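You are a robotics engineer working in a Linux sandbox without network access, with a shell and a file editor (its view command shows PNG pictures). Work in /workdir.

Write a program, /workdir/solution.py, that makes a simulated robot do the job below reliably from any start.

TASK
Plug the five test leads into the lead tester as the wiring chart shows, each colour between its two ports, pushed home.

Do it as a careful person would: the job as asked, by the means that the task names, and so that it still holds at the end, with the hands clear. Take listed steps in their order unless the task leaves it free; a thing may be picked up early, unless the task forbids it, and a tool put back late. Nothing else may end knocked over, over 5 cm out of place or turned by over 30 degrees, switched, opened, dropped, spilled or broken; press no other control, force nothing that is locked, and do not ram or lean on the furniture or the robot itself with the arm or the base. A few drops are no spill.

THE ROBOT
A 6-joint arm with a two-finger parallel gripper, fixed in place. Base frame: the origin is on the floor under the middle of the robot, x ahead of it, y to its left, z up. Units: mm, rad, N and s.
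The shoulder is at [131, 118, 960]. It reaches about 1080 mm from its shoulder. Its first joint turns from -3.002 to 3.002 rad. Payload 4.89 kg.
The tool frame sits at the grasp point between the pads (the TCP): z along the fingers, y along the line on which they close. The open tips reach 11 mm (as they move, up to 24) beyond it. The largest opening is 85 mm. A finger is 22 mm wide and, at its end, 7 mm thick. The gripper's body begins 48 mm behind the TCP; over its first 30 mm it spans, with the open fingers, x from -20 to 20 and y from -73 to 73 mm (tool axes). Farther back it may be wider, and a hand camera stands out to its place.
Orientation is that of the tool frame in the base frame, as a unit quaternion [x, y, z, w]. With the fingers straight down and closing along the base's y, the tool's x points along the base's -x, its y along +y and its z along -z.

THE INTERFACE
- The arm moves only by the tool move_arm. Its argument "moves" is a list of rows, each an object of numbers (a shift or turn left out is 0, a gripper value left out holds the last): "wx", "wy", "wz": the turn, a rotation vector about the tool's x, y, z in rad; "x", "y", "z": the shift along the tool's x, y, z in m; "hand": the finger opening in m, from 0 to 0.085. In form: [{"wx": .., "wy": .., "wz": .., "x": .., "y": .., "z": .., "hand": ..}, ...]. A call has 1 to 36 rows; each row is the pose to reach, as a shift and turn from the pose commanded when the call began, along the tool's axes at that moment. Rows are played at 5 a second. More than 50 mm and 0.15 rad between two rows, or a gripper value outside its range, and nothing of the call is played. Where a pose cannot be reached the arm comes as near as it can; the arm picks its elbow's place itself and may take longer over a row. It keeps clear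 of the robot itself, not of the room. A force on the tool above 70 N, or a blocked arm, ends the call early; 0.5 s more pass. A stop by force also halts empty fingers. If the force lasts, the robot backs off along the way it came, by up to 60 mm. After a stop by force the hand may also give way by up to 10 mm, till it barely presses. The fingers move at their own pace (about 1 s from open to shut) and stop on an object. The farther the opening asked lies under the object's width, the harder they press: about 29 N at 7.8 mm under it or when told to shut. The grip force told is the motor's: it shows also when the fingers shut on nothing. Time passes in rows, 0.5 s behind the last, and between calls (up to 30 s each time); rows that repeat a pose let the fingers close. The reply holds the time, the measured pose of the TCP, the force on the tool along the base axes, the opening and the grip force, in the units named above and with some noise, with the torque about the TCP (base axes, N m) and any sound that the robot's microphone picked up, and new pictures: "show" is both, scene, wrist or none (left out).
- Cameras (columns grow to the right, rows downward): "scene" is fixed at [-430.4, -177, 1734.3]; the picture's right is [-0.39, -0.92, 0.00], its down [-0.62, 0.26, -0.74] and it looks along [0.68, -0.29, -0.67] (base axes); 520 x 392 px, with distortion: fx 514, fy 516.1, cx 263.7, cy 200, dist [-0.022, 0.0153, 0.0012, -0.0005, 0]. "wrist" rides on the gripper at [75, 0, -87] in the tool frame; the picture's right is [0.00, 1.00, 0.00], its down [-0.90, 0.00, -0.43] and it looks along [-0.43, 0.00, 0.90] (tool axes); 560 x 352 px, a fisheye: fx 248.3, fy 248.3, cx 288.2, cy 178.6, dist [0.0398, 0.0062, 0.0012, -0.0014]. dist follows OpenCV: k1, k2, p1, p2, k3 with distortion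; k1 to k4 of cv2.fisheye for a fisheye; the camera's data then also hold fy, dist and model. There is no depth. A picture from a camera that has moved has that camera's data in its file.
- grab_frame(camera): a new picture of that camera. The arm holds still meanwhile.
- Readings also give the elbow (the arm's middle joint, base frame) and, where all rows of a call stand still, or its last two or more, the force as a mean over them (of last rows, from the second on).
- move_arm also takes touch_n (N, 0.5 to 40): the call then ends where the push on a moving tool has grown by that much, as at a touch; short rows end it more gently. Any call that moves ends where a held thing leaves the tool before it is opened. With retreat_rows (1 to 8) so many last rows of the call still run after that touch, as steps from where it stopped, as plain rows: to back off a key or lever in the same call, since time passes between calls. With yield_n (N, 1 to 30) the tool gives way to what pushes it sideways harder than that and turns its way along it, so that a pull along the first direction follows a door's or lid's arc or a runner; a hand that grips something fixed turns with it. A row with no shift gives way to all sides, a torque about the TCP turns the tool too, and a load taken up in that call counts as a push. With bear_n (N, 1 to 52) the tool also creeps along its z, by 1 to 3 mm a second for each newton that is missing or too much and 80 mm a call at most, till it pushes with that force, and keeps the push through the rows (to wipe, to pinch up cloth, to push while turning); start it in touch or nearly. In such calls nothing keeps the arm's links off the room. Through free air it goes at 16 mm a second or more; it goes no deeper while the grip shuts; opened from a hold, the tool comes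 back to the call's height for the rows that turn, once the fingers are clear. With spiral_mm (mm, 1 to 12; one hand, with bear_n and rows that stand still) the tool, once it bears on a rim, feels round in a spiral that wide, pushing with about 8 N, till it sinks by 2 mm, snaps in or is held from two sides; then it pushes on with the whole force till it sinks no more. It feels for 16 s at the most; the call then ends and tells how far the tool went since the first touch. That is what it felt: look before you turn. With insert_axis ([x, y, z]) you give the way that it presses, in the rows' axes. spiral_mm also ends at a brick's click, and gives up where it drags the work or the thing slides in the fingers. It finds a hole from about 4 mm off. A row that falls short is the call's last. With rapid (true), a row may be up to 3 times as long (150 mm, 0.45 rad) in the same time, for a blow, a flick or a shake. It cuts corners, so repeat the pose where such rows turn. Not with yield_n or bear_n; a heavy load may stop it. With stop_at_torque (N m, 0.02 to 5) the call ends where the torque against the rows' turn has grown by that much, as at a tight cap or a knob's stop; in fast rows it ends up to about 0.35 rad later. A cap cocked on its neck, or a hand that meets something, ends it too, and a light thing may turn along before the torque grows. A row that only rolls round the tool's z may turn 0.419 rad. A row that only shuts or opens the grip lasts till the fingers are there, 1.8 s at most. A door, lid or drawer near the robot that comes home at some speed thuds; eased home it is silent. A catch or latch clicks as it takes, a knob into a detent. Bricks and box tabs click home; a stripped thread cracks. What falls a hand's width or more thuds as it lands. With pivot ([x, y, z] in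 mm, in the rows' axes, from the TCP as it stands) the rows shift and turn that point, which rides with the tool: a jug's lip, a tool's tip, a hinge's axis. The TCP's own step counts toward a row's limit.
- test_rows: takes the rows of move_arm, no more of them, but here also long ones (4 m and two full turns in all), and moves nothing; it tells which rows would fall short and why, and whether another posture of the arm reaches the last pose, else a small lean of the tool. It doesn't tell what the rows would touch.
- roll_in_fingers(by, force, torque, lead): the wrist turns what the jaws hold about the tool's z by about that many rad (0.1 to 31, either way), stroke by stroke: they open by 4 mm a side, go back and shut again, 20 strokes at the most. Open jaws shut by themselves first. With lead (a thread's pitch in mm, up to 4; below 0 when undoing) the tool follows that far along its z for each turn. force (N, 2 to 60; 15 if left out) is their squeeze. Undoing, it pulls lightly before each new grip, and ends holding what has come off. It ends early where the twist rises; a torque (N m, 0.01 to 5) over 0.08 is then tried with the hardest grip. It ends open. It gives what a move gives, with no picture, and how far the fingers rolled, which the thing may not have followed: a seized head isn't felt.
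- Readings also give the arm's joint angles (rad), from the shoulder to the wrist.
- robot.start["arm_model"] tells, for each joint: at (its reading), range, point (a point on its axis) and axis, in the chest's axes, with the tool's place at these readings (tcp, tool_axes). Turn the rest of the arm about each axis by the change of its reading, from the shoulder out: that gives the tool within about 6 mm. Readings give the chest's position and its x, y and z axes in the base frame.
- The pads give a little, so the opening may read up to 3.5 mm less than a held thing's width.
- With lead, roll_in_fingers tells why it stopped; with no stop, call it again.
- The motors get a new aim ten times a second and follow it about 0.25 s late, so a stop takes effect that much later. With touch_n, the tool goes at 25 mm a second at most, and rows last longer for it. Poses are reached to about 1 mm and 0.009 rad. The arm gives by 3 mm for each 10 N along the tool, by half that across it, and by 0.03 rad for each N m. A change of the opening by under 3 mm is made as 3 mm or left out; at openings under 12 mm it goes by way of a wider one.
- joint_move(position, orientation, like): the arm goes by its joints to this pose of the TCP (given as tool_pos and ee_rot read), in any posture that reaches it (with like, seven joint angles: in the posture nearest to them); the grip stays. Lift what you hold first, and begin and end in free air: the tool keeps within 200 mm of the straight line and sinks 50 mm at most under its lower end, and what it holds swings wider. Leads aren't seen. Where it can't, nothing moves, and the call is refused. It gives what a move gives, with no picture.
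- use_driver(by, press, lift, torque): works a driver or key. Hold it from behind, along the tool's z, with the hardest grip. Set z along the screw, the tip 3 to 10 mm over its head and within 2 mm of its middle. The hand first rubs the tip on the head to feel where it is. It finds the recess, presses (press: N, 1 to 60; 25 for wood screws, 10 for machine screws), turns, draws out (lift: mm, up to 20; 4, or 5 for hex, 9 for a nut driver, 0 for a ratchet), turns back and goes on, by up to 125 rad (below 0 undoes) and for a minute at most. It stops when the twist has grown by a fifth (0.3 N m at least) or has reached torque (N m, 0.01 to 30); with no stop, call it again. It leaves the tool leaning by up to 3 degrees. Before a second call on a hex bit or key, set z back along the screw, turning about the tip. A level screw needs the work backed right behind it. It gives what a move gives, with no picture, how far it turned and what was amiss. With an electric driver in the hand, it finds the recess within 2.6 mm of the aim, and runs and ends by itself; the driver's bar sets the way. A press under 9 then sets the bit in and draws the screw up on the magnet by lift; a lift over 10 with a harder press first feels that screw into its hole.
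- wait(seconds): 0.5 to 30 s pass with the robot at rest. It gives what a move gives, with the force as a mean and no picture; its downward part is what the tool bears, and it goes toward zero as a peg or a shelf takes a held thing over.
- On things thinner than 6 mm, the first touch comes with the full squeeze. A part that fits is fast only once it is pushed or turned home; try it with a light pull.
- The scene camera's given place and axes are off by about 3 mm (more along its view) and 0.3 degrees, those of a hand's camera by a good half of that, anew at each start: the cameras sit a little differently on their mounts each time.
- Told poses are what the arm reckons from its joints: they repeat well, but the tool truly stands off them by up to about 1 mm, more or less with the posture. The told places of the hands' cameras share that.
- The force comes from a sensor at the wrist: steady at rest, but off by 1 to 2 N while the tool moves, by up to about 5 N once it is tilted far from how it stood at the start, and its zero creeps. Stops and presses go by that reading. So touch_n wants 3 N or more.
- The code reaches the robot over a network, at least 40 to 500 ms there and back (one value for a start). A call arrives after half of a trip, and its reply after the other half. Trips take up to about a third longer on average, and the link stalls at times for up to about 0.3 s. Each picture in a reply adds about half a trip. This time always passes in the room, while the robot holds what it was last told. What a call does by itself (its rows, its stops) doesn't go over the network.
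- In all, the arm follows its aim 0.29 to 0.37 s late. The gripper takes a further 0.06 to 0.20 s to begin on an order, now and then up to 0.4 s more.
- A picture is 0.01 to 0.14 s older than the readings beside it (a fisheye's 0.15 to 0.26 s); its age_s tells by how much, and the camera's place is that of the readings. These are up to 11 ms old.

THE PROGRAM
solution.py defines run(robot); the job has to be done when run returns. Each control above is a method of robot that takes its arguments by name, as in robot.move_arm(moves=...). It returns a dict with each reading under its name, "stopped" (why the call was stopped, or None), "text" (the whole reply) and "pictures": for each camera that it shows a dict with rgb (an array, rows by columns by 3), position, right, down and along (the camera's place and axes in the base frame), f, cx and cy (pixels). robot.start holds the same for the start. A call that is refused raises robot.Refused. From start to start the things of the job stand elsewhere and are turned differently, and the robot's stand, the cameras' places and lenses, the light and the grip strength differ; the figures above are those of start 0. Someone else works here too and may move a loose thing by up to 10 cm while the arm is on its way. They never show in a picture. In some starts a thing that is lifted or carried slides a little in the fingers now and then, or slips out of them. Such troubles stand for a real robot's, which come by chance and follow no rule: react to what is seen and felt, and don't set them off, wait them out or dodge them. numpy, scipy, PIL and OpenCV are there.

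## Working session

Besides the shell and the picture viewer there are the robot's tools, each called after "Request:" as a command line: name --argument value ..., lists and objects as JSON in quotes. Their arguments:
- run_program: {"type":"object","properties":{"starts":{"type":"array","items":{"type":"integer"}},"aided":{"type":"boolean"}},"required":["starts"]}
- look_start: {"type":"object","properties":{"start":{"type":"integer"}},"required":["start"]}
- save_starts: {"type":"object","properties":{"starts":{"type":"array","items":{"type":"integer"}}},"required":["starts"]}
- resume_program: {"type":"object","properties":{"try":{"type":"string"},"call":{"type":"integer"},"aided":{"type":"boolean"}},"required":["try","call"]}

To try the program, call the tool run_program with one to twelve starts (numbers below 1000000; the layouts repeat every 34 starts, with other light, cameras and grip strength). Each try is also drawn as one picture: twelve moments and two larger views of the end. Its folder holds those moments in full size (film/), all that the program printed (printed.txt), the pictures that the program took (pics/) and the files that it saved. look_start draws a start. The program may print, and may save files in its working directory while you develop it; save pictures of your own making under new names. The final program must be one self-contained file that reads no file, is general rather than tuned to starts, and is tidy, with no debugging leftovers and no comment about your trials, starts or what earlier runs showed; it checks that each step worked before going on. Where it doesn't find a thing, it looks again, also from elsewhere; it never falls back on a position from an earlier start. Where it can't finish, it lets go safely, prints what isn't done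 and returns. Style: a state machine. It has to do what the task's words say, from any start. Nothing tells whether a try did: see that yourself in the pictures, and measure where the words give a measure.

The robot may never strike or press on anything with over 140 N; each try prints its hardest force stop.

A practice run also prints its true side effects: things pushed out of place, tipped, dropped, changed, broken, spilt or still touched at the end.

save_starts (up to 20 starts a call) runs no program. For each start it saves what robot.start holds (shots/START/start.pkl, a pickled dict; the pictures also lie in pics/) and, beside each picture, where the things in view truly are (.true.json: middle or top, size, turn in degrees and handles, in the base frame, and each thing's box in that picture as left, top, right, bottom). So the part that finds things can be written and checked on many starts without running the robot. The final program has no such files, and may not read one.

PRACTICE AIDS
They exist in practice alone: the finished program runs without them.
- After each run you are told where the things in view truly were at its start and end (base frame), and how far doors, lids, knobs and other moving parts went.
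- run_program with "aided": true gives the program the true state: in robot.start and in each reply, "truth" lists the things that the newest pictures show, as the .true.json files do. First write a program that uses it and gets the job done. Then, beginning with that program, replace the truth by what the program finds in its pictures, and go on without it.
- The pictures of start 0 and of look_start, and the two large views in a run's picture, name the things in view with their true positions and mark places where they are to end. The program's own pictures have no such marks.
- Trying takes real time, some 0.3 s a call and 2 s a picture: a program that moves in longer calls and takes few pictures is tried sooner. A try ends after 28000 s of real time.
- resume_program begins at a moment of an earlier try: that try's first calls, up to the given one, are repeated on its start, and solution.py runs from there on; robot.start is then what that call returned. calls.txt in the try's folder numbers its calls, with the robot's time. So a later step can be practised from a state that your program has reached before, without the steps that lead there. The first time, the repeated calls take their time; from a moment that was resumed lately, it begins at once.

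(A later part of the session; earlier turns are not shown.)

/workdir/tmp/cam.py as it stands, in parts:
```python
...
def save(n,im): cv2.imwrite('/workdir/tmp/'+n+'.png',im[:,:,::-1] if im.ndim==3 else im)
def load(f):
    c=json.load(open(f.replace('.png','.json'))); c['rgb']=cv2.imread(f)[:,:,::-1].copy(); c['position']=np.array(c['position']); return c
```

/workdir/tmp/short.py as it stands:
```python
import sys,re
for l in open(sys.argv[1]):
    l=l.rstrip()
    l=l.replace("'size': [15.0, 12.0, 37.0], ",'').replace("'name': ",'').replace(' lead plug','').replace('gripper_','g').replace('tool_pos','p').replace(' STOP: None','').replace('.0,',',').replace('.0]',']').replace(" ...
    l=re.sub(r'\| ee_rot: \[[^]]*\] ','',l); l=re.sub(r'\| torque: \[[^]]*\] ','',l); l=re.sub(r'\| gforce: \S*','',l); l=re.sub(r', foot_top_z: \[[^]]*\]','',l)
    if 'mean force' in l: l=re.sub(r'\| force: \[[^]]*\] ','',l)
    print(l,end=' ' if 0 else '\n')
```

View /workdir/tmp/a.png

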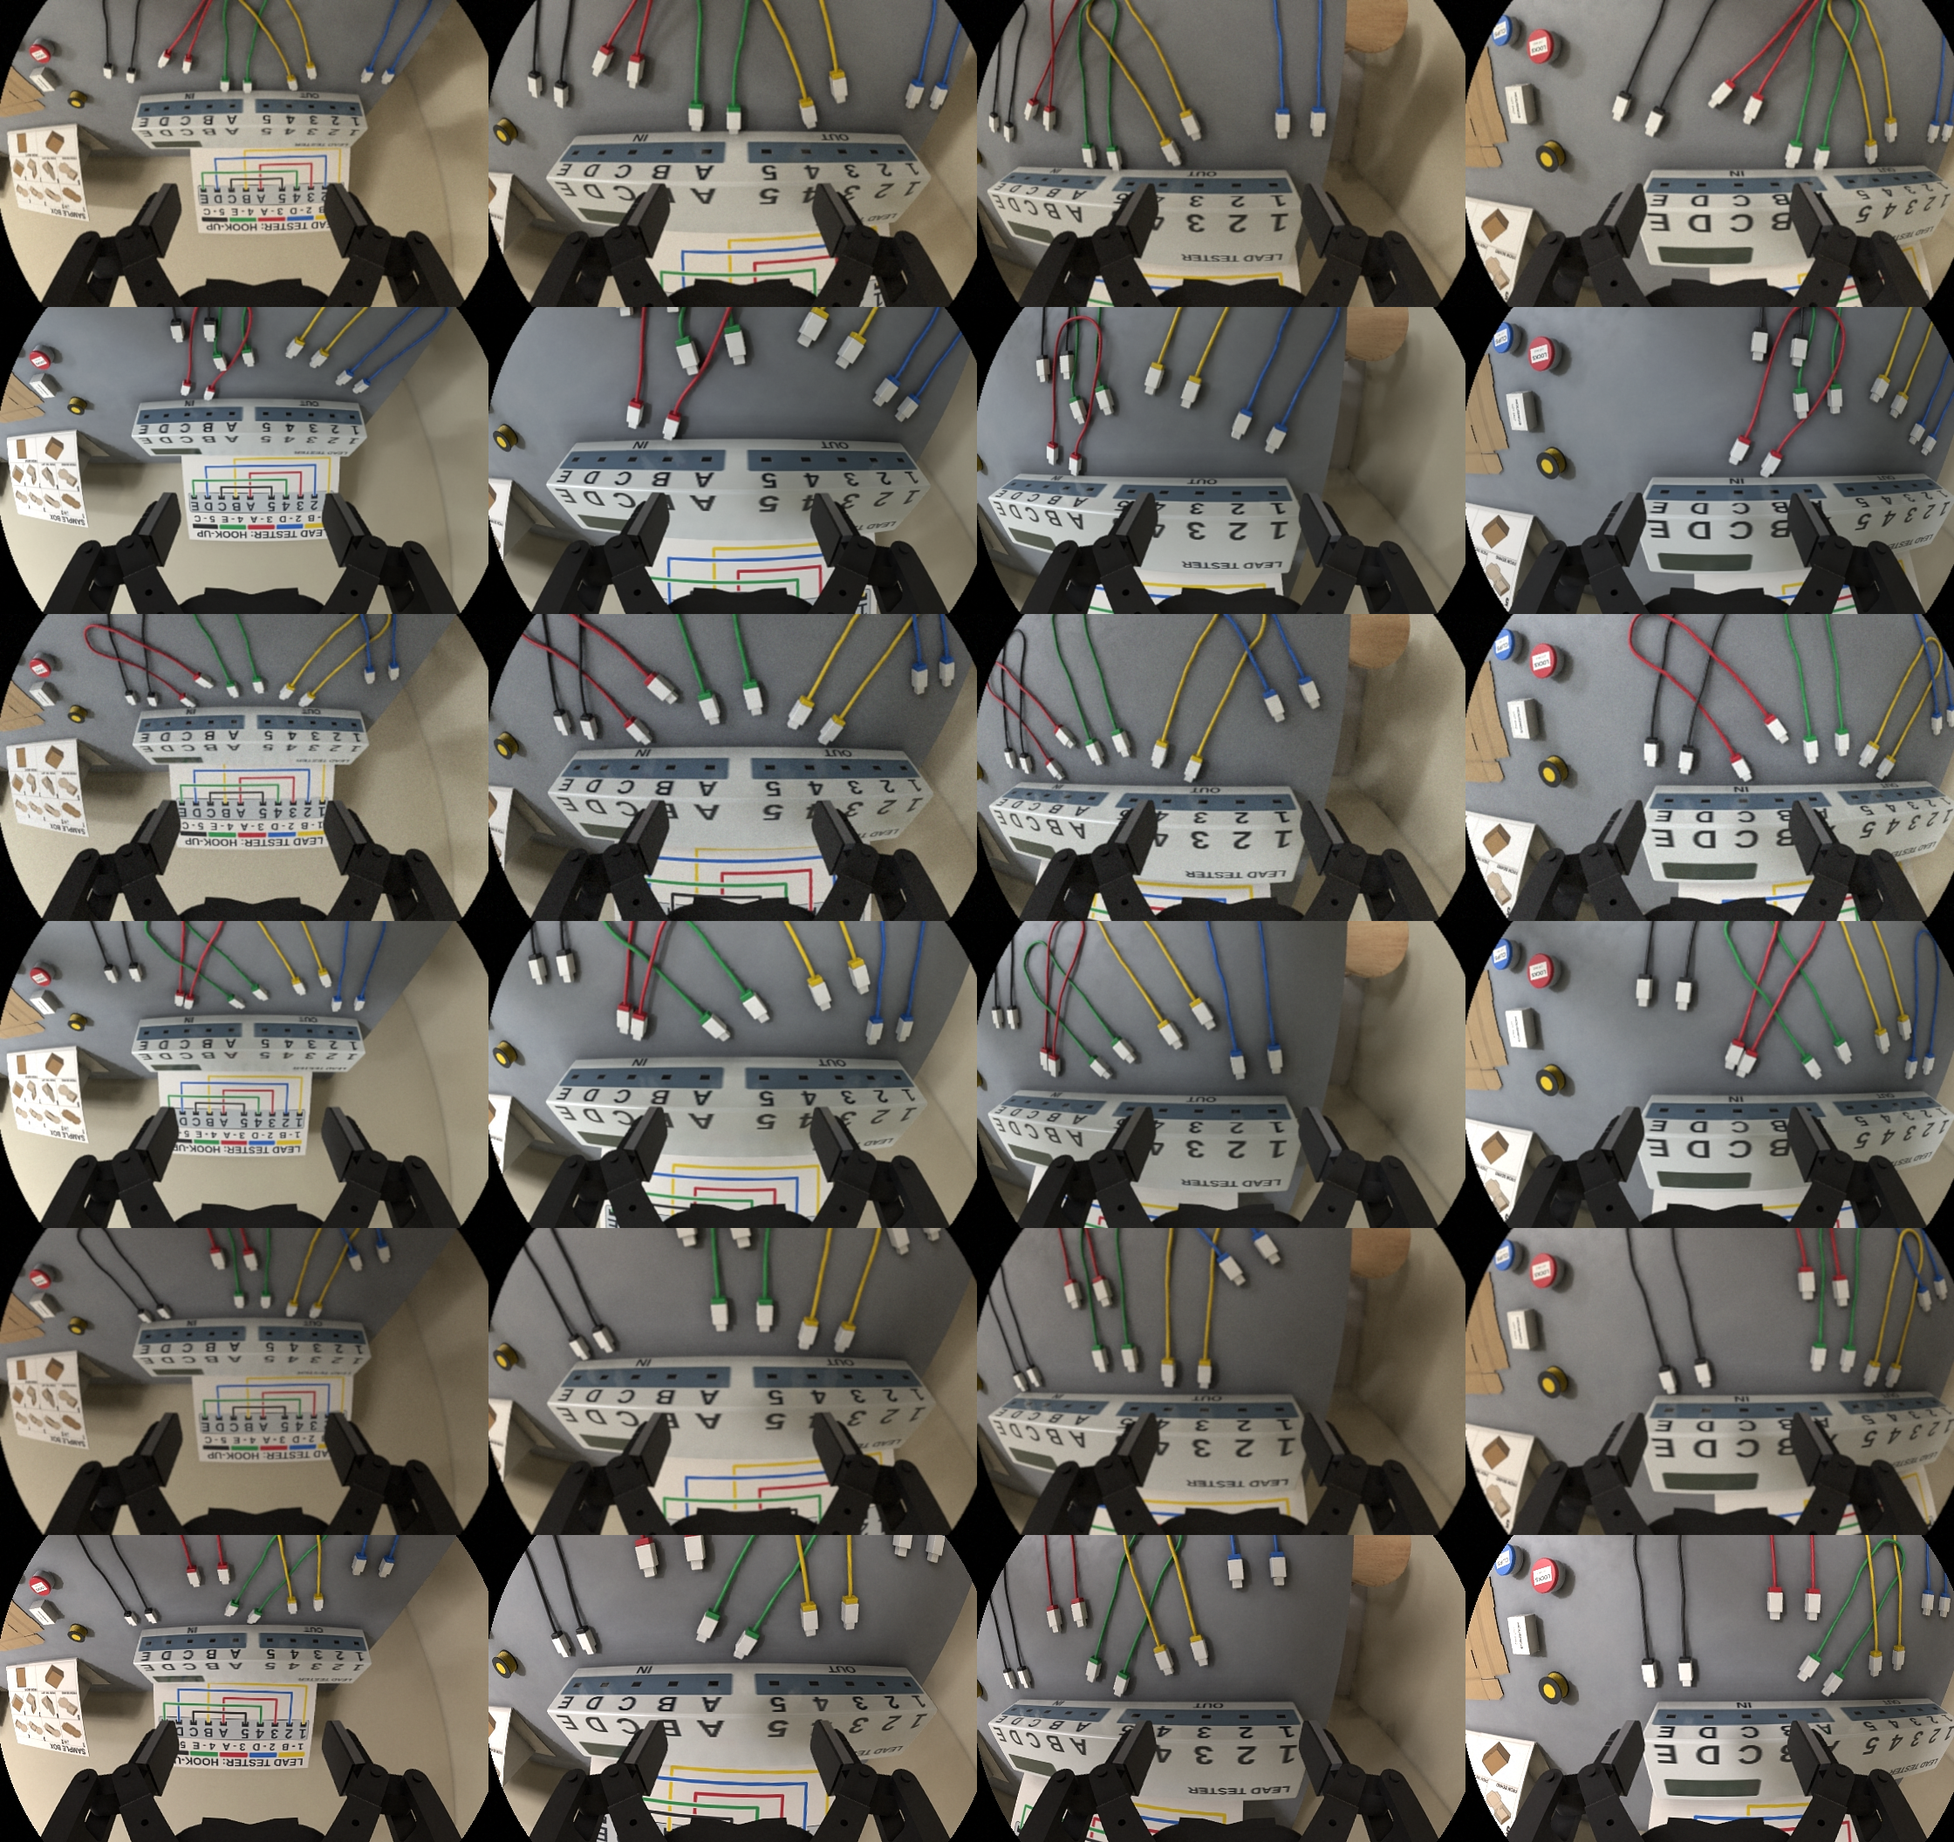

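```bash
cd /workdir; ls; ls tmp runs; cat tmp/cam.py; cat tmp/lib0.py; cat tmp/rough.py
```

```text
pics
runs
shots
solution.py
start0
tmp
runs:
002_start1
004_start0
005_start0
006_start0
007_start0
008_start17
008_start21
008_start26
008_start3
008_start31
008_start8

tmp:
a.png
b.png
cam.py
crops.py
lib0.py
m0.png
m1.png
m2.png
mont.py
rough.py
short.py
import numpy as np, cv2, pickle, json
def axes(c): 
    A=np.array([c['right'],c['down'],c['along']],float)
    u,_,vt=np.linalg.svd(A); return u@vt
def project(c,P):
    P=np.asarray(P,float); q=(P-np.asarray(c['position']))@axes(c).T
    k=np.asarray(c['dist'])
    if c['model']=='fisheye':
        r=np.hypot(q[...,0],q[...,1]); th=np.arctan2(r,q[...,2]); t2=th*th
        s=th*(1+t2*(k[0]+t2*(k[1]+t2*(k[2]+t2*k[3]))))/np.maximum(r,1e-9)
        x,y=q[...,0]*s,q[...,1]*s
    else:
        a,b=q[...,0]/q[...,2],q[...,1]/q[...,2]; r2=a*a+b*b
        g=1+r2*(k[0]+r2*(k[1]+r2*k[4]))
        x=a*g+2*k[2]*a*b+k[3]*(r2+2*a*a); y=b*g+k[2]*(r2+2*b*b)+2*k[3]*a*b
    return np.stack([c['cx']+c['f']*x,c['cy']+c['fy']*y],-1)
def rays(c,uv):
    uv=np.asarray(uv,float); k=np.asarray(c['dist'])
    x=(uv[...,0]-c['cx'])/c['f']; y=(uv[...,1]-c['cy'])/c['fy']; rd=np.hypot(x,y); th=rd.copy()
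    for _ in range(12):
        t2=th*th; th=rd/(1+t2*(k[0]+t2*(k[1]+t2*(k[2]+t2*k[3]))))
    s=np.sin(th)/np.maximum(rd,1e-9)
    return np.stack([x*s,y*s,np.cos(th)],-1)@axes(c)
def tri(obs):
    A=np.zeros((3,3));b=np.zeros(3)
    for c,uv in obs:
        d=rays(c,uv); M=np.eye(3)-np.outer(d,d); A+=M;b+=M@c['position']
    P=np.linalg.solve(A,b)
    return P,[np.round(project(c,P)-uv,2) for c,uv in obs]
def warp(c,O,U,V,nu,nv):
    j,i=np.meshgrid(np.arange(nu),np.arange(nv))
    P=np.asarray(O)+j[...,None]*np.asarray(U)+i[...,None]*np.asarray(V)
    m=project(c,P).astype(np.float32)
    return cv2.remap(c['rgb'],m[...,0],m[...,1],cv2.INTER_CUBIC)
def save(n,im): cv2.imwrite('/workdir/tmp/'+n+'.png',im[:,:,::-1] if im.ndim==3 else im)
def load(f):
    c=json.load(open(f.replace('.png','.json'))); c['rgb']=cv2.imread(f)[:,:,::-1].copy(); c['position']=np.array(c['position']); return c
import numpy as np, pickle
from scipy.spatial.transform import Rotation as Rot

def tool_R(yaw, pitch=0.0):
    x=np.array([np.cos(yaw),np.sin(yaw),0]); z=np.array([0,0,-1.0]); y=np.cross(z,x)
    return np.column_stack([x,y,z])@Rot.from_rotvec([0,pitch,0]).as_matrix()

class Arm:
    def __init__(s,robot):
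        s.r=robot; s.last=robot.start; s.sync(); s.n=0
    def sync(s):
        s.p=np.array(s.last['tool_pos'],float); s.R=Rot.from_quat(s.last['ee_rot']).as_matrix()
    def log(s,tag,show):
        t=s.last['text'].split('\n')
        print(tag,' | '.join(x for x in t if not x.startswith(('chest','elbow','joint'))),'STOP:',s.last['stopped'])
        if show:
            pickle.dump(s.last,open(f'r{s.n}.pkl','wb')); print('   pic',s.n); s.n+=1
    def go(s,p=None,R=None,hand=None,show=None,step=45,hold=1,**kw):
        R=s.R if R is None else R
        p=s.p if p is None else np.array(p,float)
        d=s.R.T@(p-s.p); w=Rot.from_matrix(s.R.T@R).as_rotvec()
        n=int(max(1,np.ceil(np.linalg.norm(d)/step),np.ceil(np.linalg.norm(w)/0.14)))
        rows=[]
        for i in list(range(1,n+1))+[n]*hold:
            a=i/n
            row=dict(x=d[0]*a/1e3,y=d[1]*a/1e3,z=d[2]*a/1e3,wx=w[0]*a,wy=w[1]*a,wz=w[2]*a)
            if hand is not None: row['hand']=hand/1e3
            rows.append(row)
        if show: kw['show']=show
        s.last=s.r.move_arm(moves=rows,**kw)
        s.p,s.R=p,R
        if s.last['stopped'] or 'bear_n' in kw or 'touch_n' in kw: s.sync()
        s.log('GO %s'%np.round(p,1),show)
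        return s.last
def plugs(rep,col):
    return [t for t in rep['truth'] if t['name']==col+' lead plug']
from cam import *
import time
PORT_U=np.array([-208,-164,-120,-76,-32,32,76,120,164,208.])
def lid_template(phi,s):
    g=np.arange(-52,53)*5/s*s
    g=np.arange(-260,261,s)
    X,Y=np.meshgrid(g,g)
    n=X*np.cos(phi)+Y*np.sin(phi); u=-X*np.sin(phi)+Y*np.cos(phi)
    t=np.zeros(X.shape,np.float32)
    box=(abs(u)<233)&(n<0)&(n>-96)
    glyph=(np.abs(u[...,None]-PORT_U).min(-1)<10)&(abs(n+17)<13)
    t[glyph]=-0.7
    t[(abs(u-160)<56)&(abs(n+72)<16)]=-1
    t=cv2.GaussianBlur(t,(0,0),4/s)
    return t,box.astype(np.float32)
def rough(c,z=822):
    s=5
    g=np.arange(-1300,1301,s)
    X,Y=np.meshgrid(g,g); P=np.stack([X,Y,np.full(X.shape,z)],-1)
    uv=project(c,P).astype(np.float32)
    q=(P-c['position'])@axes(c).T
    ok=(q[...,2]>0.6*np.linalg.norm(q,axis=-1))&(uv[...,0]>0)&(uv[...,0]<519)&(uv[...,1]>0)&(uv[...,1]<391)
    L=np.log(c['rgb'].astype(np.float32).mean(2)+10)
    W=cv2.remap(L,uv[...,0],uv[...,1],cv2.INTER_LINEAR,borderMode=cv2.BORDER_REPLICATE)
    W=cv2.GaussianBlur(W,(0,0),0.8)
    D=np.clip(W-cv2.morphologyEx(W,cv2.MORPH_CLOSE,cv2.getStructuringElement(cv2.MORPH_ELLIPSE,(11,11))),-0.6,0)*ok
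    D=D.astype(np.float32)
    out=[]
    for phi in np.radians(np.arange(0,360,3)):
        t,m=lid_template(phi,s)
        N=m.sum(); t=(t-(t*m).sum()/N)*m; t/=np.linalg.norm(t)
        f=lambda a,k:cv2.filter2D(a,-1,k,borderType=cv2.BORDER_CONSTANT)
        var=f(D*D,m)-f(D,m)**2/N
        r=f(D,t)/np.sqrt(np.maximum(var,0)+N*0.003)
        _,v,_,l=cv2.minMaxLoc(r); out.append((v,g[l[0]],g[l[1]],np.degrees(phi)))
    out.sort(reverse=True)
    b=out[0]
    sec=[o for o in out if np.hypot(o[1]-b[1],o[2]-b[2])>80 or abs(o[3]-b[3])>20][0]
    return b,sec
if __name__=='__main__':
  for s in range(34):
    d=pickle.load(open(f'../shots/{s}/start.pkl','rb')); t=time.time()
    b,sec=rough(d['pictures']['scene'])
    T=json.load(open(f'../shots/{s}/pics/000_scene.true.json'))['things']
    P=np.array([x['centre'] for x in T if 'plug' in x['name']])
    print(s,np.round(b,2),np.round(sec,2),P.mean(0)[:2].round(),P[:,1].min(),P[:,1].max()-b[2],(P[:,0].min()-b[1],P[:,0].max()-b[1]),round(time.time()-t,1))
```

```bash
cd /workdir; cat solution.py; ls runs/006_start0 | head -20; ls shots/0 shots/0/pics; cat shots/0/pics/*scene.true.json | head -c 4000
```

```text
import numpy as np, pickle
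from scipy.spatial.transform import Rotation as Rot

def tool_R(yaw, pitch=0.0):
    x=np.array([np.cos(yaw),np.sin(yaw),0]); z=np.array([0,0,-1.0]); y=np.cross(z,x)
    return np.column_stack([x,y,z])@Rot.from_rotvec([0,pitch,0]).as_matrix()

class Arm:
    def __init__(s,robot):
        s.r=robot; s.last=robot.start; s.sync(); s.n=0
    def sync(s):
        s.p=np.array(s.last['tool_pos'],float); s.R=Rot.from_quat(s.last['ee_rot']).as_matrix()
    def log(s,tag,show):
        t=s.last['text'].split('\n')
        print(tag,' | '.join(x for x in t if not x.startswith(('chest','elbow','joint'))),'STOP:',s.last['stopped'])
        if show:
            pickle.dump(s.last,open(f'r{s.n}.pkl','wb')); print('   pic',s.n); s.n+=1
    def go(s,p=None,R=None,hand=None,show=None,step=45,hold=1,**kw):
        R=s.R if R is None else R
        p=s.p if p is None else np.array(p,float)
        d=s.R.T@(p-s.p); w=Rot.from_matrix(s.R.T@R).as_rotvec()
        n=int(max(1,np.ceil(np.linalg.norm(d)/step),np.ceil(np.linalg.norm(w)/0.14)))
        rows=[]
        for i in list(range(1,n+1))+[n]*hold:
            a=i/n
            row=dict(x=d[0]*a/1e3,y=d[1]*a/1e3,z=d[2]*a/1e3,wx=w[0]*a,wy=w[1]*a,wz=w[2]*a)
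            if hand is not None: row['hand']=hand/1e3
            rows.append(row)
        if show: kw['show']=show
        s.last=s.r.move_arm(moves=rows,**kw)
        s.p,s.R=p,R
        if s.last['stopped'] or 'bear_n' in kw or 'touch_n' in kw: s.sync()
        s.log('GO %s'%np.round(p,1),show)
        return s.last
def plugs(rep,col):
    return [t for t in rep['truth'] if t['name']==col+' lead plug']
import numpy as np, cv2, pickle, json
def axes(c): 
    A=np.array([c['right'],c['down'],c['along']],float)
    u,_,vt=np.linalg.svd(A); return u@vt
def project(c,P):
    P=np.asarray(P,float); q=(P-np.asarray(c['position']))@axes(c).T
    k=np.asarray(c['dist'])
    if c['model']=='fisheye':
        r=np.hypot(q[...,0],q[...,1]); th=np.arctan2(r,q[...,2]); t2=th*th
        s=th*(1+t2*(k[0]+t2*(k[1]+t2*(k[2]+t2*k[3]))))/np.maximum(r,1e-9)
        x,y=q[...,0]*s,q[...,1]*s
    else:
        a,b=q[...,0]/q[...,2],q[...,1]/q[...,2]; r2=a*a+b*b
        g=1+r2*(k[0]+r2*(k[1]+r2*k[4]))
        x=a*g+2*k[2]*a*b+k[3]*(r2+2*a*a); y=b*g+k[2]*(r2+2*b*b)+2*k[3]*a*b
    return np.stack([c['cx']+c['f']*x,c['cy']+c['fy']*y],-1)
def rays(c,uv):
    uv=np.asarray(uv,float); k=np.asarray(c['dist'])
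    x=(uv[...,0]-c['cx'])/c['f']; y=(uv[...,1]-c['cy'])/c['fy']; rd=np.hypot(x,y); th=rd.copy()
    for _ in range(12):
        t2=th*th; th=rd/(1+t2*(k[0]+t2*(k[1]+t2*(k[2]+t2*k[3]))))
    s=np.sin(th)/np.maximum(rd,1e-9)
    return np.stack([x*s,y*s,np.cos(th)],-1)@axes(c)

import time
PORT_U=np.array([-208,-164,-120,-76,-32,32,76,120,164,208.])
def lid_template(phi,s):
    g=np.arange(-52,53)*5/s*s
    g=np.arange(-260,261,s)
    X,Y=np.meshgrid(g,g)
    n=X*np.cos(phi)+Y*np.sin(phi); u=-X*np.sin(phi)+Y*np.cos(phi)
    t=np.zeros(X.shape,np.float32)
    box=(abs(u)<233)&(n<0)&(n>-96)
    glyph=(np.abs(u[...,None]-PORT_U).min(-1)<10)&(abs(n+17)<13)
    t[glyph]=-0.7
    t[(abs(u-160)<56)&(abs(n+72)<16)]=-1
    t=cv2.GaussianBlur(t,(0,0),4/s)
    return t,box.astype(np.float32)
def rough(c,z=822):
    s=5
    g=np.arange(-1300,1301,s)
    X,Y=np.meshgrid(g,g); P=np.stack([X,Y,np.full(X.shape,z)],-1)
    uv=project(c,P).astype(np.float32)
    q=(P-c['position'])@axes(c).T
    ok=(q[...,2]>0.6*np.linalg.norm(q,axis=-1))&(uv[...,0]>0)&(uv[...,0]<519)&(uv[...,1]>0)&(uv[...,1]<391)
    L=np.log(c['rgb'].astype(np.float32).mean(2)+10)
    W=cv2.remap(L,uv[...,0],uv[...,1],cv2.INTER_LINEAR,borderMode=cv2.BORDER_REPLICATE)
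    W=cv2.GaussianBlur(W,(0,0),0.8)
    D=np.clip(W-cv2.morphologyEx(W,cv2.MORPH_CLOSE,cv2.getStructuringElement(cv2.MORPH_ELLIPSE,(11,11))),-0.6,0)*ok
    D=D.astype(np.float32)
    out=[]
    for phi in np.radians(np.arange(0,360,3)):
        t,m=lid_template(phi,s)
        N=m.sum(); t=(t-(t*m).sum()/N)*m; t/=np.linalg.norm(t)
        f=lambda a,k:cv2.filter2D(a,-1,k,borderType=cv2.BORDER_CONSTANT)
        var=f(D*D,m)-f(D,m)**2/N
        r=f(D,t)/np.sqrt(np.maximum(var,0)+N*0.003)
        _,v,_,l=cv2.minMaxLoc(r); out.append((v,g[l[0]],g[l[1]],np.degrees(phi)))
    out.sort(reverse=True)
    b=out[0]
    sec=[o for o in out if np.hypot(o[1]-b[1],o[2]-b[2])>80 or abs(o[3]-b[3])>20][0]
    return b,sec

def run(robot):
    a=Arm(robot)
    P=np.array([t['centre'] for t in robot.start['truth'] if 'plug' in t['name']])
    b,sec=rough(robot.start['pictures']['scene'])
    if abs(b[3]-90)>10: b=sec
    O=np.array([b[1],b[2],780.]); T=Rot.from_rotvec([0,0,np.radians(b[3])]).as_matrix(); phi=np.radians(b[3])
    print('O',O)
    a.go(O+T@[230,0,220],tool_R(phi,-0.75),show='wrist',hand=85,hold=2)
    a.go(O+T@[60,0,110],tool_R(phi,-0.3),show='wrist',hold=2)
    a.go(O+T@[70,-150,125],tool_R(phi,0.0),show='wrist',hold=2)
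    a.go(O+T@[70,0,125],tool_R(phi,0.0),show='wrist',hold=2)
    a.go(O+T@[70,150,125],tool_R(phi,0.0),show='wrist',hold=2)
    a.go(O+T@[45,120,30],tool_R(phi,-0.2),show='wrist',hand=15,hold=2)
calls.txt
film
film.png
pics
printed.txt
r0.pkl
r1.pkl
r10.pkl
r11.pkl
r12.pkl
r13.pkl
r14.pkl
r15.pkl
r16.pkl
r17.pkl
r18.pkl
r19.pkl
r2.pkl
r20.pkl
r21.pkl
shots/0:
pics
start.pkl

shots/0/pics:
000_scene.json
000_scene.png
000_scene.true.json
000_wrist.json
000_wrist.png
000_wrist.true.json
{"time_s": 0.0, "things": [{"name": "yellow test lead", "centre": [453.0, -448.0, 743.0], "corners": [[426.0, -363.0, 742.0], [397.0, -376.0, 742.0], [483.0, -549.0, 746.0], [523.0, -527.0, 746.0]], "top_z": 746.0, "box": [200, 220, 260, 271]}, {"name": "yellow lead plug", "centre": [531.0, -541.0, 746.0], "size": [15.0, 12.0, 37.0], "yaw": -151.0, "tilt": 90, "foot_top_z": [740.0, 752.0], "box": [245, 212, 256, 222]}, {"name": "yellow lead plug", "centre": [491.0, -563.0, 746.0], "size": [15.0, 12.0, 37.0], "yaw": -151.0, "tilt": 90, "foot_top_z": [740.0, 752.0], "box": [258, 219, 269, 229]}, {"name": "blue test lead", "centre": [591.0, -413.0, 743.0], "corners": [[596.0, -330.0, 742.0], [561.0, -331.0, 742.0], [584.0, -518.0, 746.0], [629.0, -511.0, 746.0]], "top_z": 746.0, "box": [169, 198, 236, 232]}, {"name": "blue lead plug", "centre": [632.0, -527.0, 746.0], "size": [15.0, 12.0, 37.0], "yaw": -171.0, "tilt": 90, "foot_top_z": [740.0, 752.0], "box": [226, 192, 240, 200]}, {"name": "blue lead plug", "centre": [586.0, -534.0, 746.0], "size": [15.0, 12.0, 37.0], "yaw": -171.0, "tilt": 90, "foot_top_z": [740.0, 752.0], "box": [235, 201, 248, 210]}, {"name": "red test lead", "centre": [315.0, -522.0, 743.0], "corners": [[314.0, -433.0, 742.0], [279.0, -446.0, 742.0], [315.0, -628.0, 746.0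], [360.0, -618.0, 746.0]], "top_z": 746.0, "box": [241, 252, 314, 298]}, {"name": "red lead plug", "centre": [363.0, -634.0, 746.0], "size": [15.0, 12.0, 37.0], "yaw": -168.0, "tilt": 90, "foot_top_z": [740.0, 752.0], "box": [301, 244, 314, 255]}, {"name": "red lead plug", "centre": [318.0, -644.0, 746.0], "size": [15.0, 12.0, 37.0], "yaw": -168.0, "tilt": 90, "foot_top_z": [740.0, 752.0], "box": [312, 255, 326, 266]}, {"name": "green test lead", "centre": [510.0, -537.0, 745.0], "corners": [[535.0, -462.0, 742.0], [480.0, -463.0, 747.0], [494.0, -639.0, 746.0], [540.0, -637.0, 746.0]], "top_z": 748.0, "box": [221, 205, 288, 238]}, {"name": "green lead plug", "centre": [541.0, -653.0, 746.0], "size": [15.0, 12.0, 37.0], "yaw": -177.0, "tilt": 90, "foot_top_z": [740.0, 752.0], "box": [279, 200, 293, 208]}, {"name": "green lead plug", "centre": [495.0, -655.0, 746.0], "size": [15.0, 12.0, 37.0], "yaw": -177.0, "tilt": 90, "foot_top_z": [740.0, 752.0], "box": [287, 210, 300, 219]}, {"name": "black test lead", "centre": [226.0, -538.0, 743.0], "corners": [[240.0, -452.0, 742.0], [200.0, -458.0, 742.0], [212.0, -642.0, 746.0], [258.0, -638.0, 746.0]], "top_z": 746.0, "box": [260, 277, 339, 322]}, {"name": "black lead plug", "centre": [259.0, -655.0, 746.0], "size": [15.0, 12.0, 37.0], "yaw": -175.0, "tilt": 90, "foot_top_z": [740.0, 752.0], "box": [327, 271, 341, 281]}, {"name": "black lead plug", "centre": [213.0, -659.0, 746.0], "size": [15.0, 12.0, 37.0], "yaw": -175.0, "tilt": 90, "foot_top_z": [740.0, 752.0], "box": [336, 284, 352, 295]}]}
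```

View /workdir/start0/pics/000_scene.png

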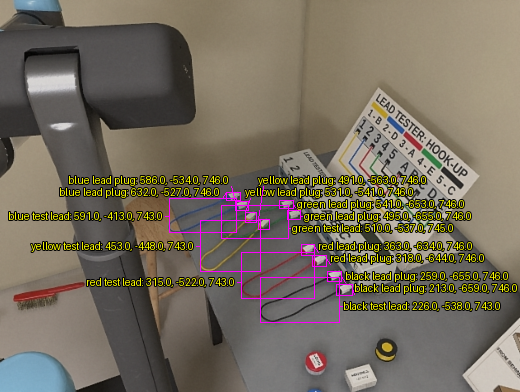

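```bash
cd /workdir/tmp; cat > mont.py <<'E'
import sys,pickle,numpy as np,cv2
from cam import *
# usage: mont.py cols run:idx ...
cols=int(sys.argv[1]); ims=[]
for a in sys.argv[2:]:
    r,i=a.split(':')
    for k in i.split(','):
        d=pickle.load(open(f'../runs/{r}/r{k}.pkl','rb')); im=d['pictures']['wrist']['rgb'].copy()
        cv2.putText(im,f'{r}:{k}',(5,15),0,0.5,(255,0,255),1); ims.append(im)
while len(ims)%cols: ims.append(ims[0]*0)
save('a',np.vstack([np.hstack(ims[i:i+cols]) for i in range(0,len(ims),cols)]))
E
python3 mont.py 3 008_start8:0,1,2,3,4,5 008_start26:0,1,2,3,4,5
```

```text
(no output)
```

View /workdir/tmp/a.png

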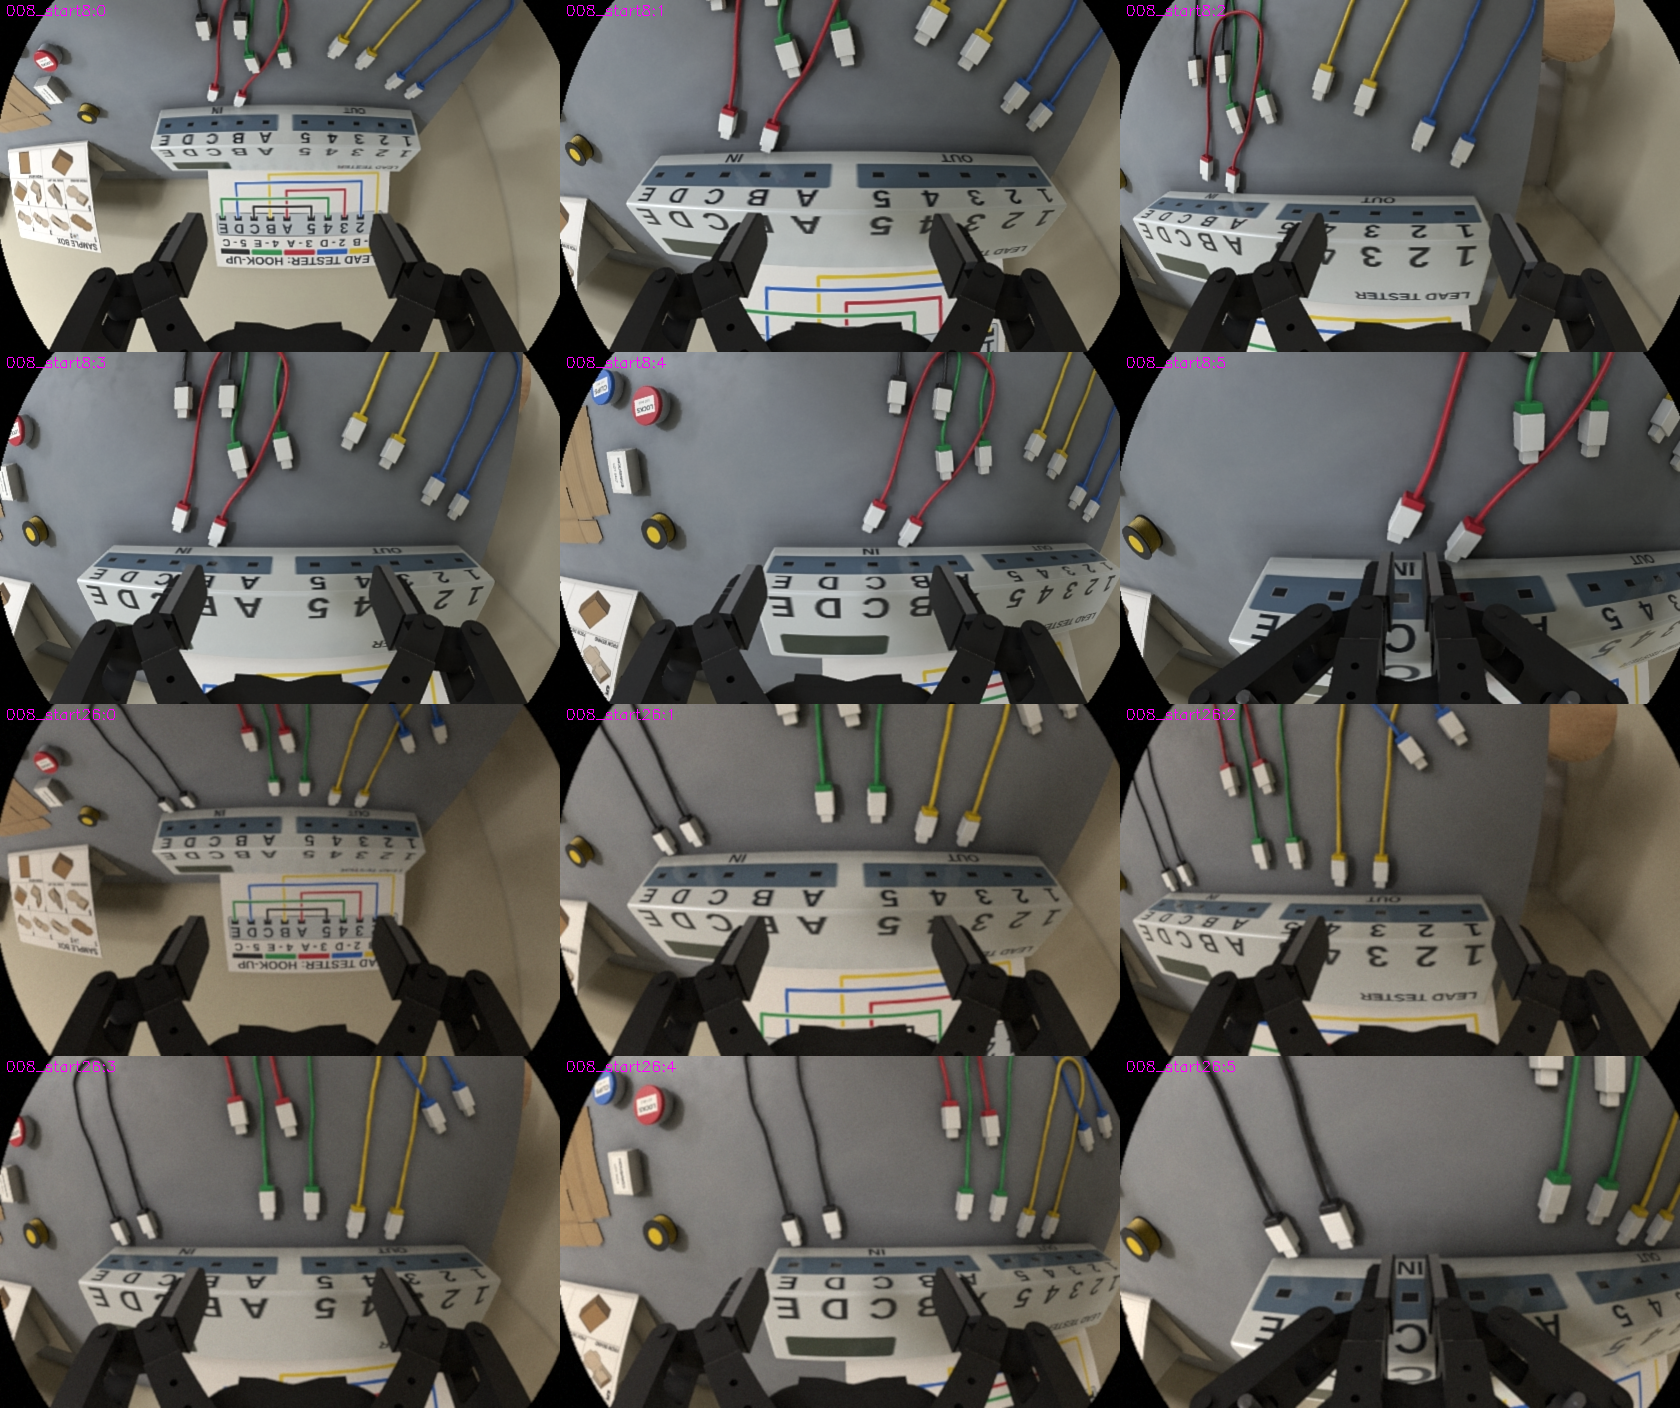

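```bash
cd /workdir/tmp; python3 mont.py 3 006_start0:1,2,3,4,5,6,28,42,56,66,68,70; python3 short.py ../runs/006_start0/printed.txt | head -40
```

```text
GO [ 430. -520. 1000.] t: 3.4 | p: [429.6, -520.3, 1000.4] | force: [0.3, 0.2, -0.2] | gwidth: 30.5 
   pic 0
===== green 3 {green, centre: [541, -653, 746], yaw: -177, tilt: 90}
GO [ 540.5 -642.6  805.4] t: 5.8 | p: [540, -642.9, 805.7] | force: [1.3, -0.1, -1] | gwidth: 27.3 
   pic 1
GO [ 540.5 -642.6  765.4] t: 8.6 | p: [540, -642.6, 766.1] | force: [0.5, 0, 1.7] | gwidth: 27.3 
GO [ 540.  -642.6  766.1] t: 10.3 | p: [540.5, -642.4, 766.6] | mean force: [2.73, 0.1, 2.84] | gwidth: 14.9 
   pic 2
GO [ 540.  -627.6  821.1] t: 12.4 | p: [540.4, -627.3, 820.1] | force: [0.7, -0.2, -0.8] | gwidth: 14.9 
GO [ 499.8 -608.2  820.3] t: 13.9 | p: [500.2, -607.6, 820.2] | force: [1.2, -0.4, -1.5] | gwidth: 14.9 
   pic 3
GO [ 499.8 -648.2  800.3] t: 16.4 | p: [499.5, -648, 798.9] | mean force: [1.29, -0.4, -0.83] | gwidth: 14.9 
   pic 4
[{green, centre: [500, -659, 779], yaw: -180, tilt: 91}]
GO [ 499.8 -650.2  800.3] t: 18.2 | p: [499.7, -650.2, 799.2] | mean force: [0.88, 1.28, -0.29] | gwidth: 14.9 
GO [ 499.8 -652.2  800.3] t: 19.9 | p: [500.2, -651.4, 799.2] | mean force: [1.55, 0.68, -0.68] | gwidth: 14.9 
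GO [ 499.8 -654.2  800.3] t: 21.6 | p: [500.2, -652.5, 800.1] | mean force: [2.65, 2.7, 0.28] | gwidth: 14.9 
GO [ 499.8 -656.2  800.3] t: 23.3 | p: [500.3, -654.3, 800.4] | mean force: [1.69, 3.98, 0.14] | gwidth: 14.9 
GO [ 499.8 -658.2  800.3] t: 25.0 | p: [500.4, -654.8, 800.5] | mean force: [0.79, 8.16, 2] | gwidth: 14.9 
GO [ 499.8 -660.2  800.3] t: 26.7 | p: [500, -656.3, 800.3] | mean force: [1.45, 9.97, 2.89] | gwidth: 14.9 
GO [ 499.8 -662.2  800.3] t: 28.4 | p: [500.3, -657.1, 800.3] | mean force: [1.9, 12.75, 3.5] | gwidth: 14.9 
GO [ 499.8 -664.2  800.3] t: 30.1 | p: [500.1, -661, 800.6] | mean force: [0.95, 8.36, 2.35] | gwidth: 14.9  | heard: snap
GO [ 499.8 -666.2  800.3] t: 31.8 | p: [500.3, -661.7, 800.6] | mean force: [0.86, 12.15, 3.43] | gwidth: 14.9 
GO [ 499.8 -668.2  800.3] t: 33.5 | p: [500.3, -661.9, 800.7] | mean force: [-0.32, 18.11, 4.93] | gwidth: 14.9 
GO [ 499.8 -670.2  800.3] t: 35.2 | p: [500.3, -662, 800.8] | mean force: [0.14, 20.85, 5.34] | gwidth: 14.9 
GO [ 499.8 -672.2  800.3] t: 37.0 | p: [500.3, -662.2, 800.9] | mean force: [-1.28, 27.17, 6.52] | gwidth: 14.9 
GO [ 499.8 -674.2  800.3] t: 38.6 | p: [500.5, -663.4, 800.3] | mean force: [-2.6, 30.85, 5.45] | gwidth: 14.9 
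GO [ 499.8 -676.2  800.3] t: 40.4 | p: [500.4, -664.9, 800] | mean force: [-2.56, 31.41, 4.2] | gwidth: 14.9 
GO [ 499.8 -676.2  800.3] t: 41.7 | p: [500.4, -664.9, 800] | mean force: [-2.82, 31.31, 4.25] | gwidth: 14.9 
   pic 5
[{green, centre: [501, -673, 780], yaw: -180, tilt: 91}]
GO [ 500.4 -664.9  800. ] t: 44.2 | p: [500.4, -664.7, 800] | mean force: [1.25, -0.05, -0.86] | gwidth: 28.1 
   pic 6
GO [ 500.4 -654.9  850. ] t: 46.2 | p: [499.6, -663.8, 849.6] | force: [2, 0.8, -0.9] | gwidth: 28.1 
GO [ 430. -560.  960.] t: 48.1 | p: [428.8, -565.2, 956] | force: [0.9, -0.3, -1.4] | gwidth: 28.1 
   pic 7
[{green, centre: [501, -673, 780], yaw: 180, tilt: 90}, {green, centre: [496, -655, 746], yaw: -172, tilt: 90}]
===== green 9 {green, centre: [496, -655, 746], yaw: -172, tilt: 90}
GO [ 494.6 -644.7  805.4] t: 50.4 | p: [494, -654.7, 804] | force: [1.4, 0.6, 0.1] | gwidth: 28.1 
   pic 8Traceback (most recent call last):
  File "/workdir/tmp/short.py", line 7, in <module>
    print(l,end=' ' if 0 else '\n')
    ~~~~~^^^^^^^^^^^^^^^^^^^^^^^^^^
BrokenPipeError: [Errno 32] Broken pipe
```

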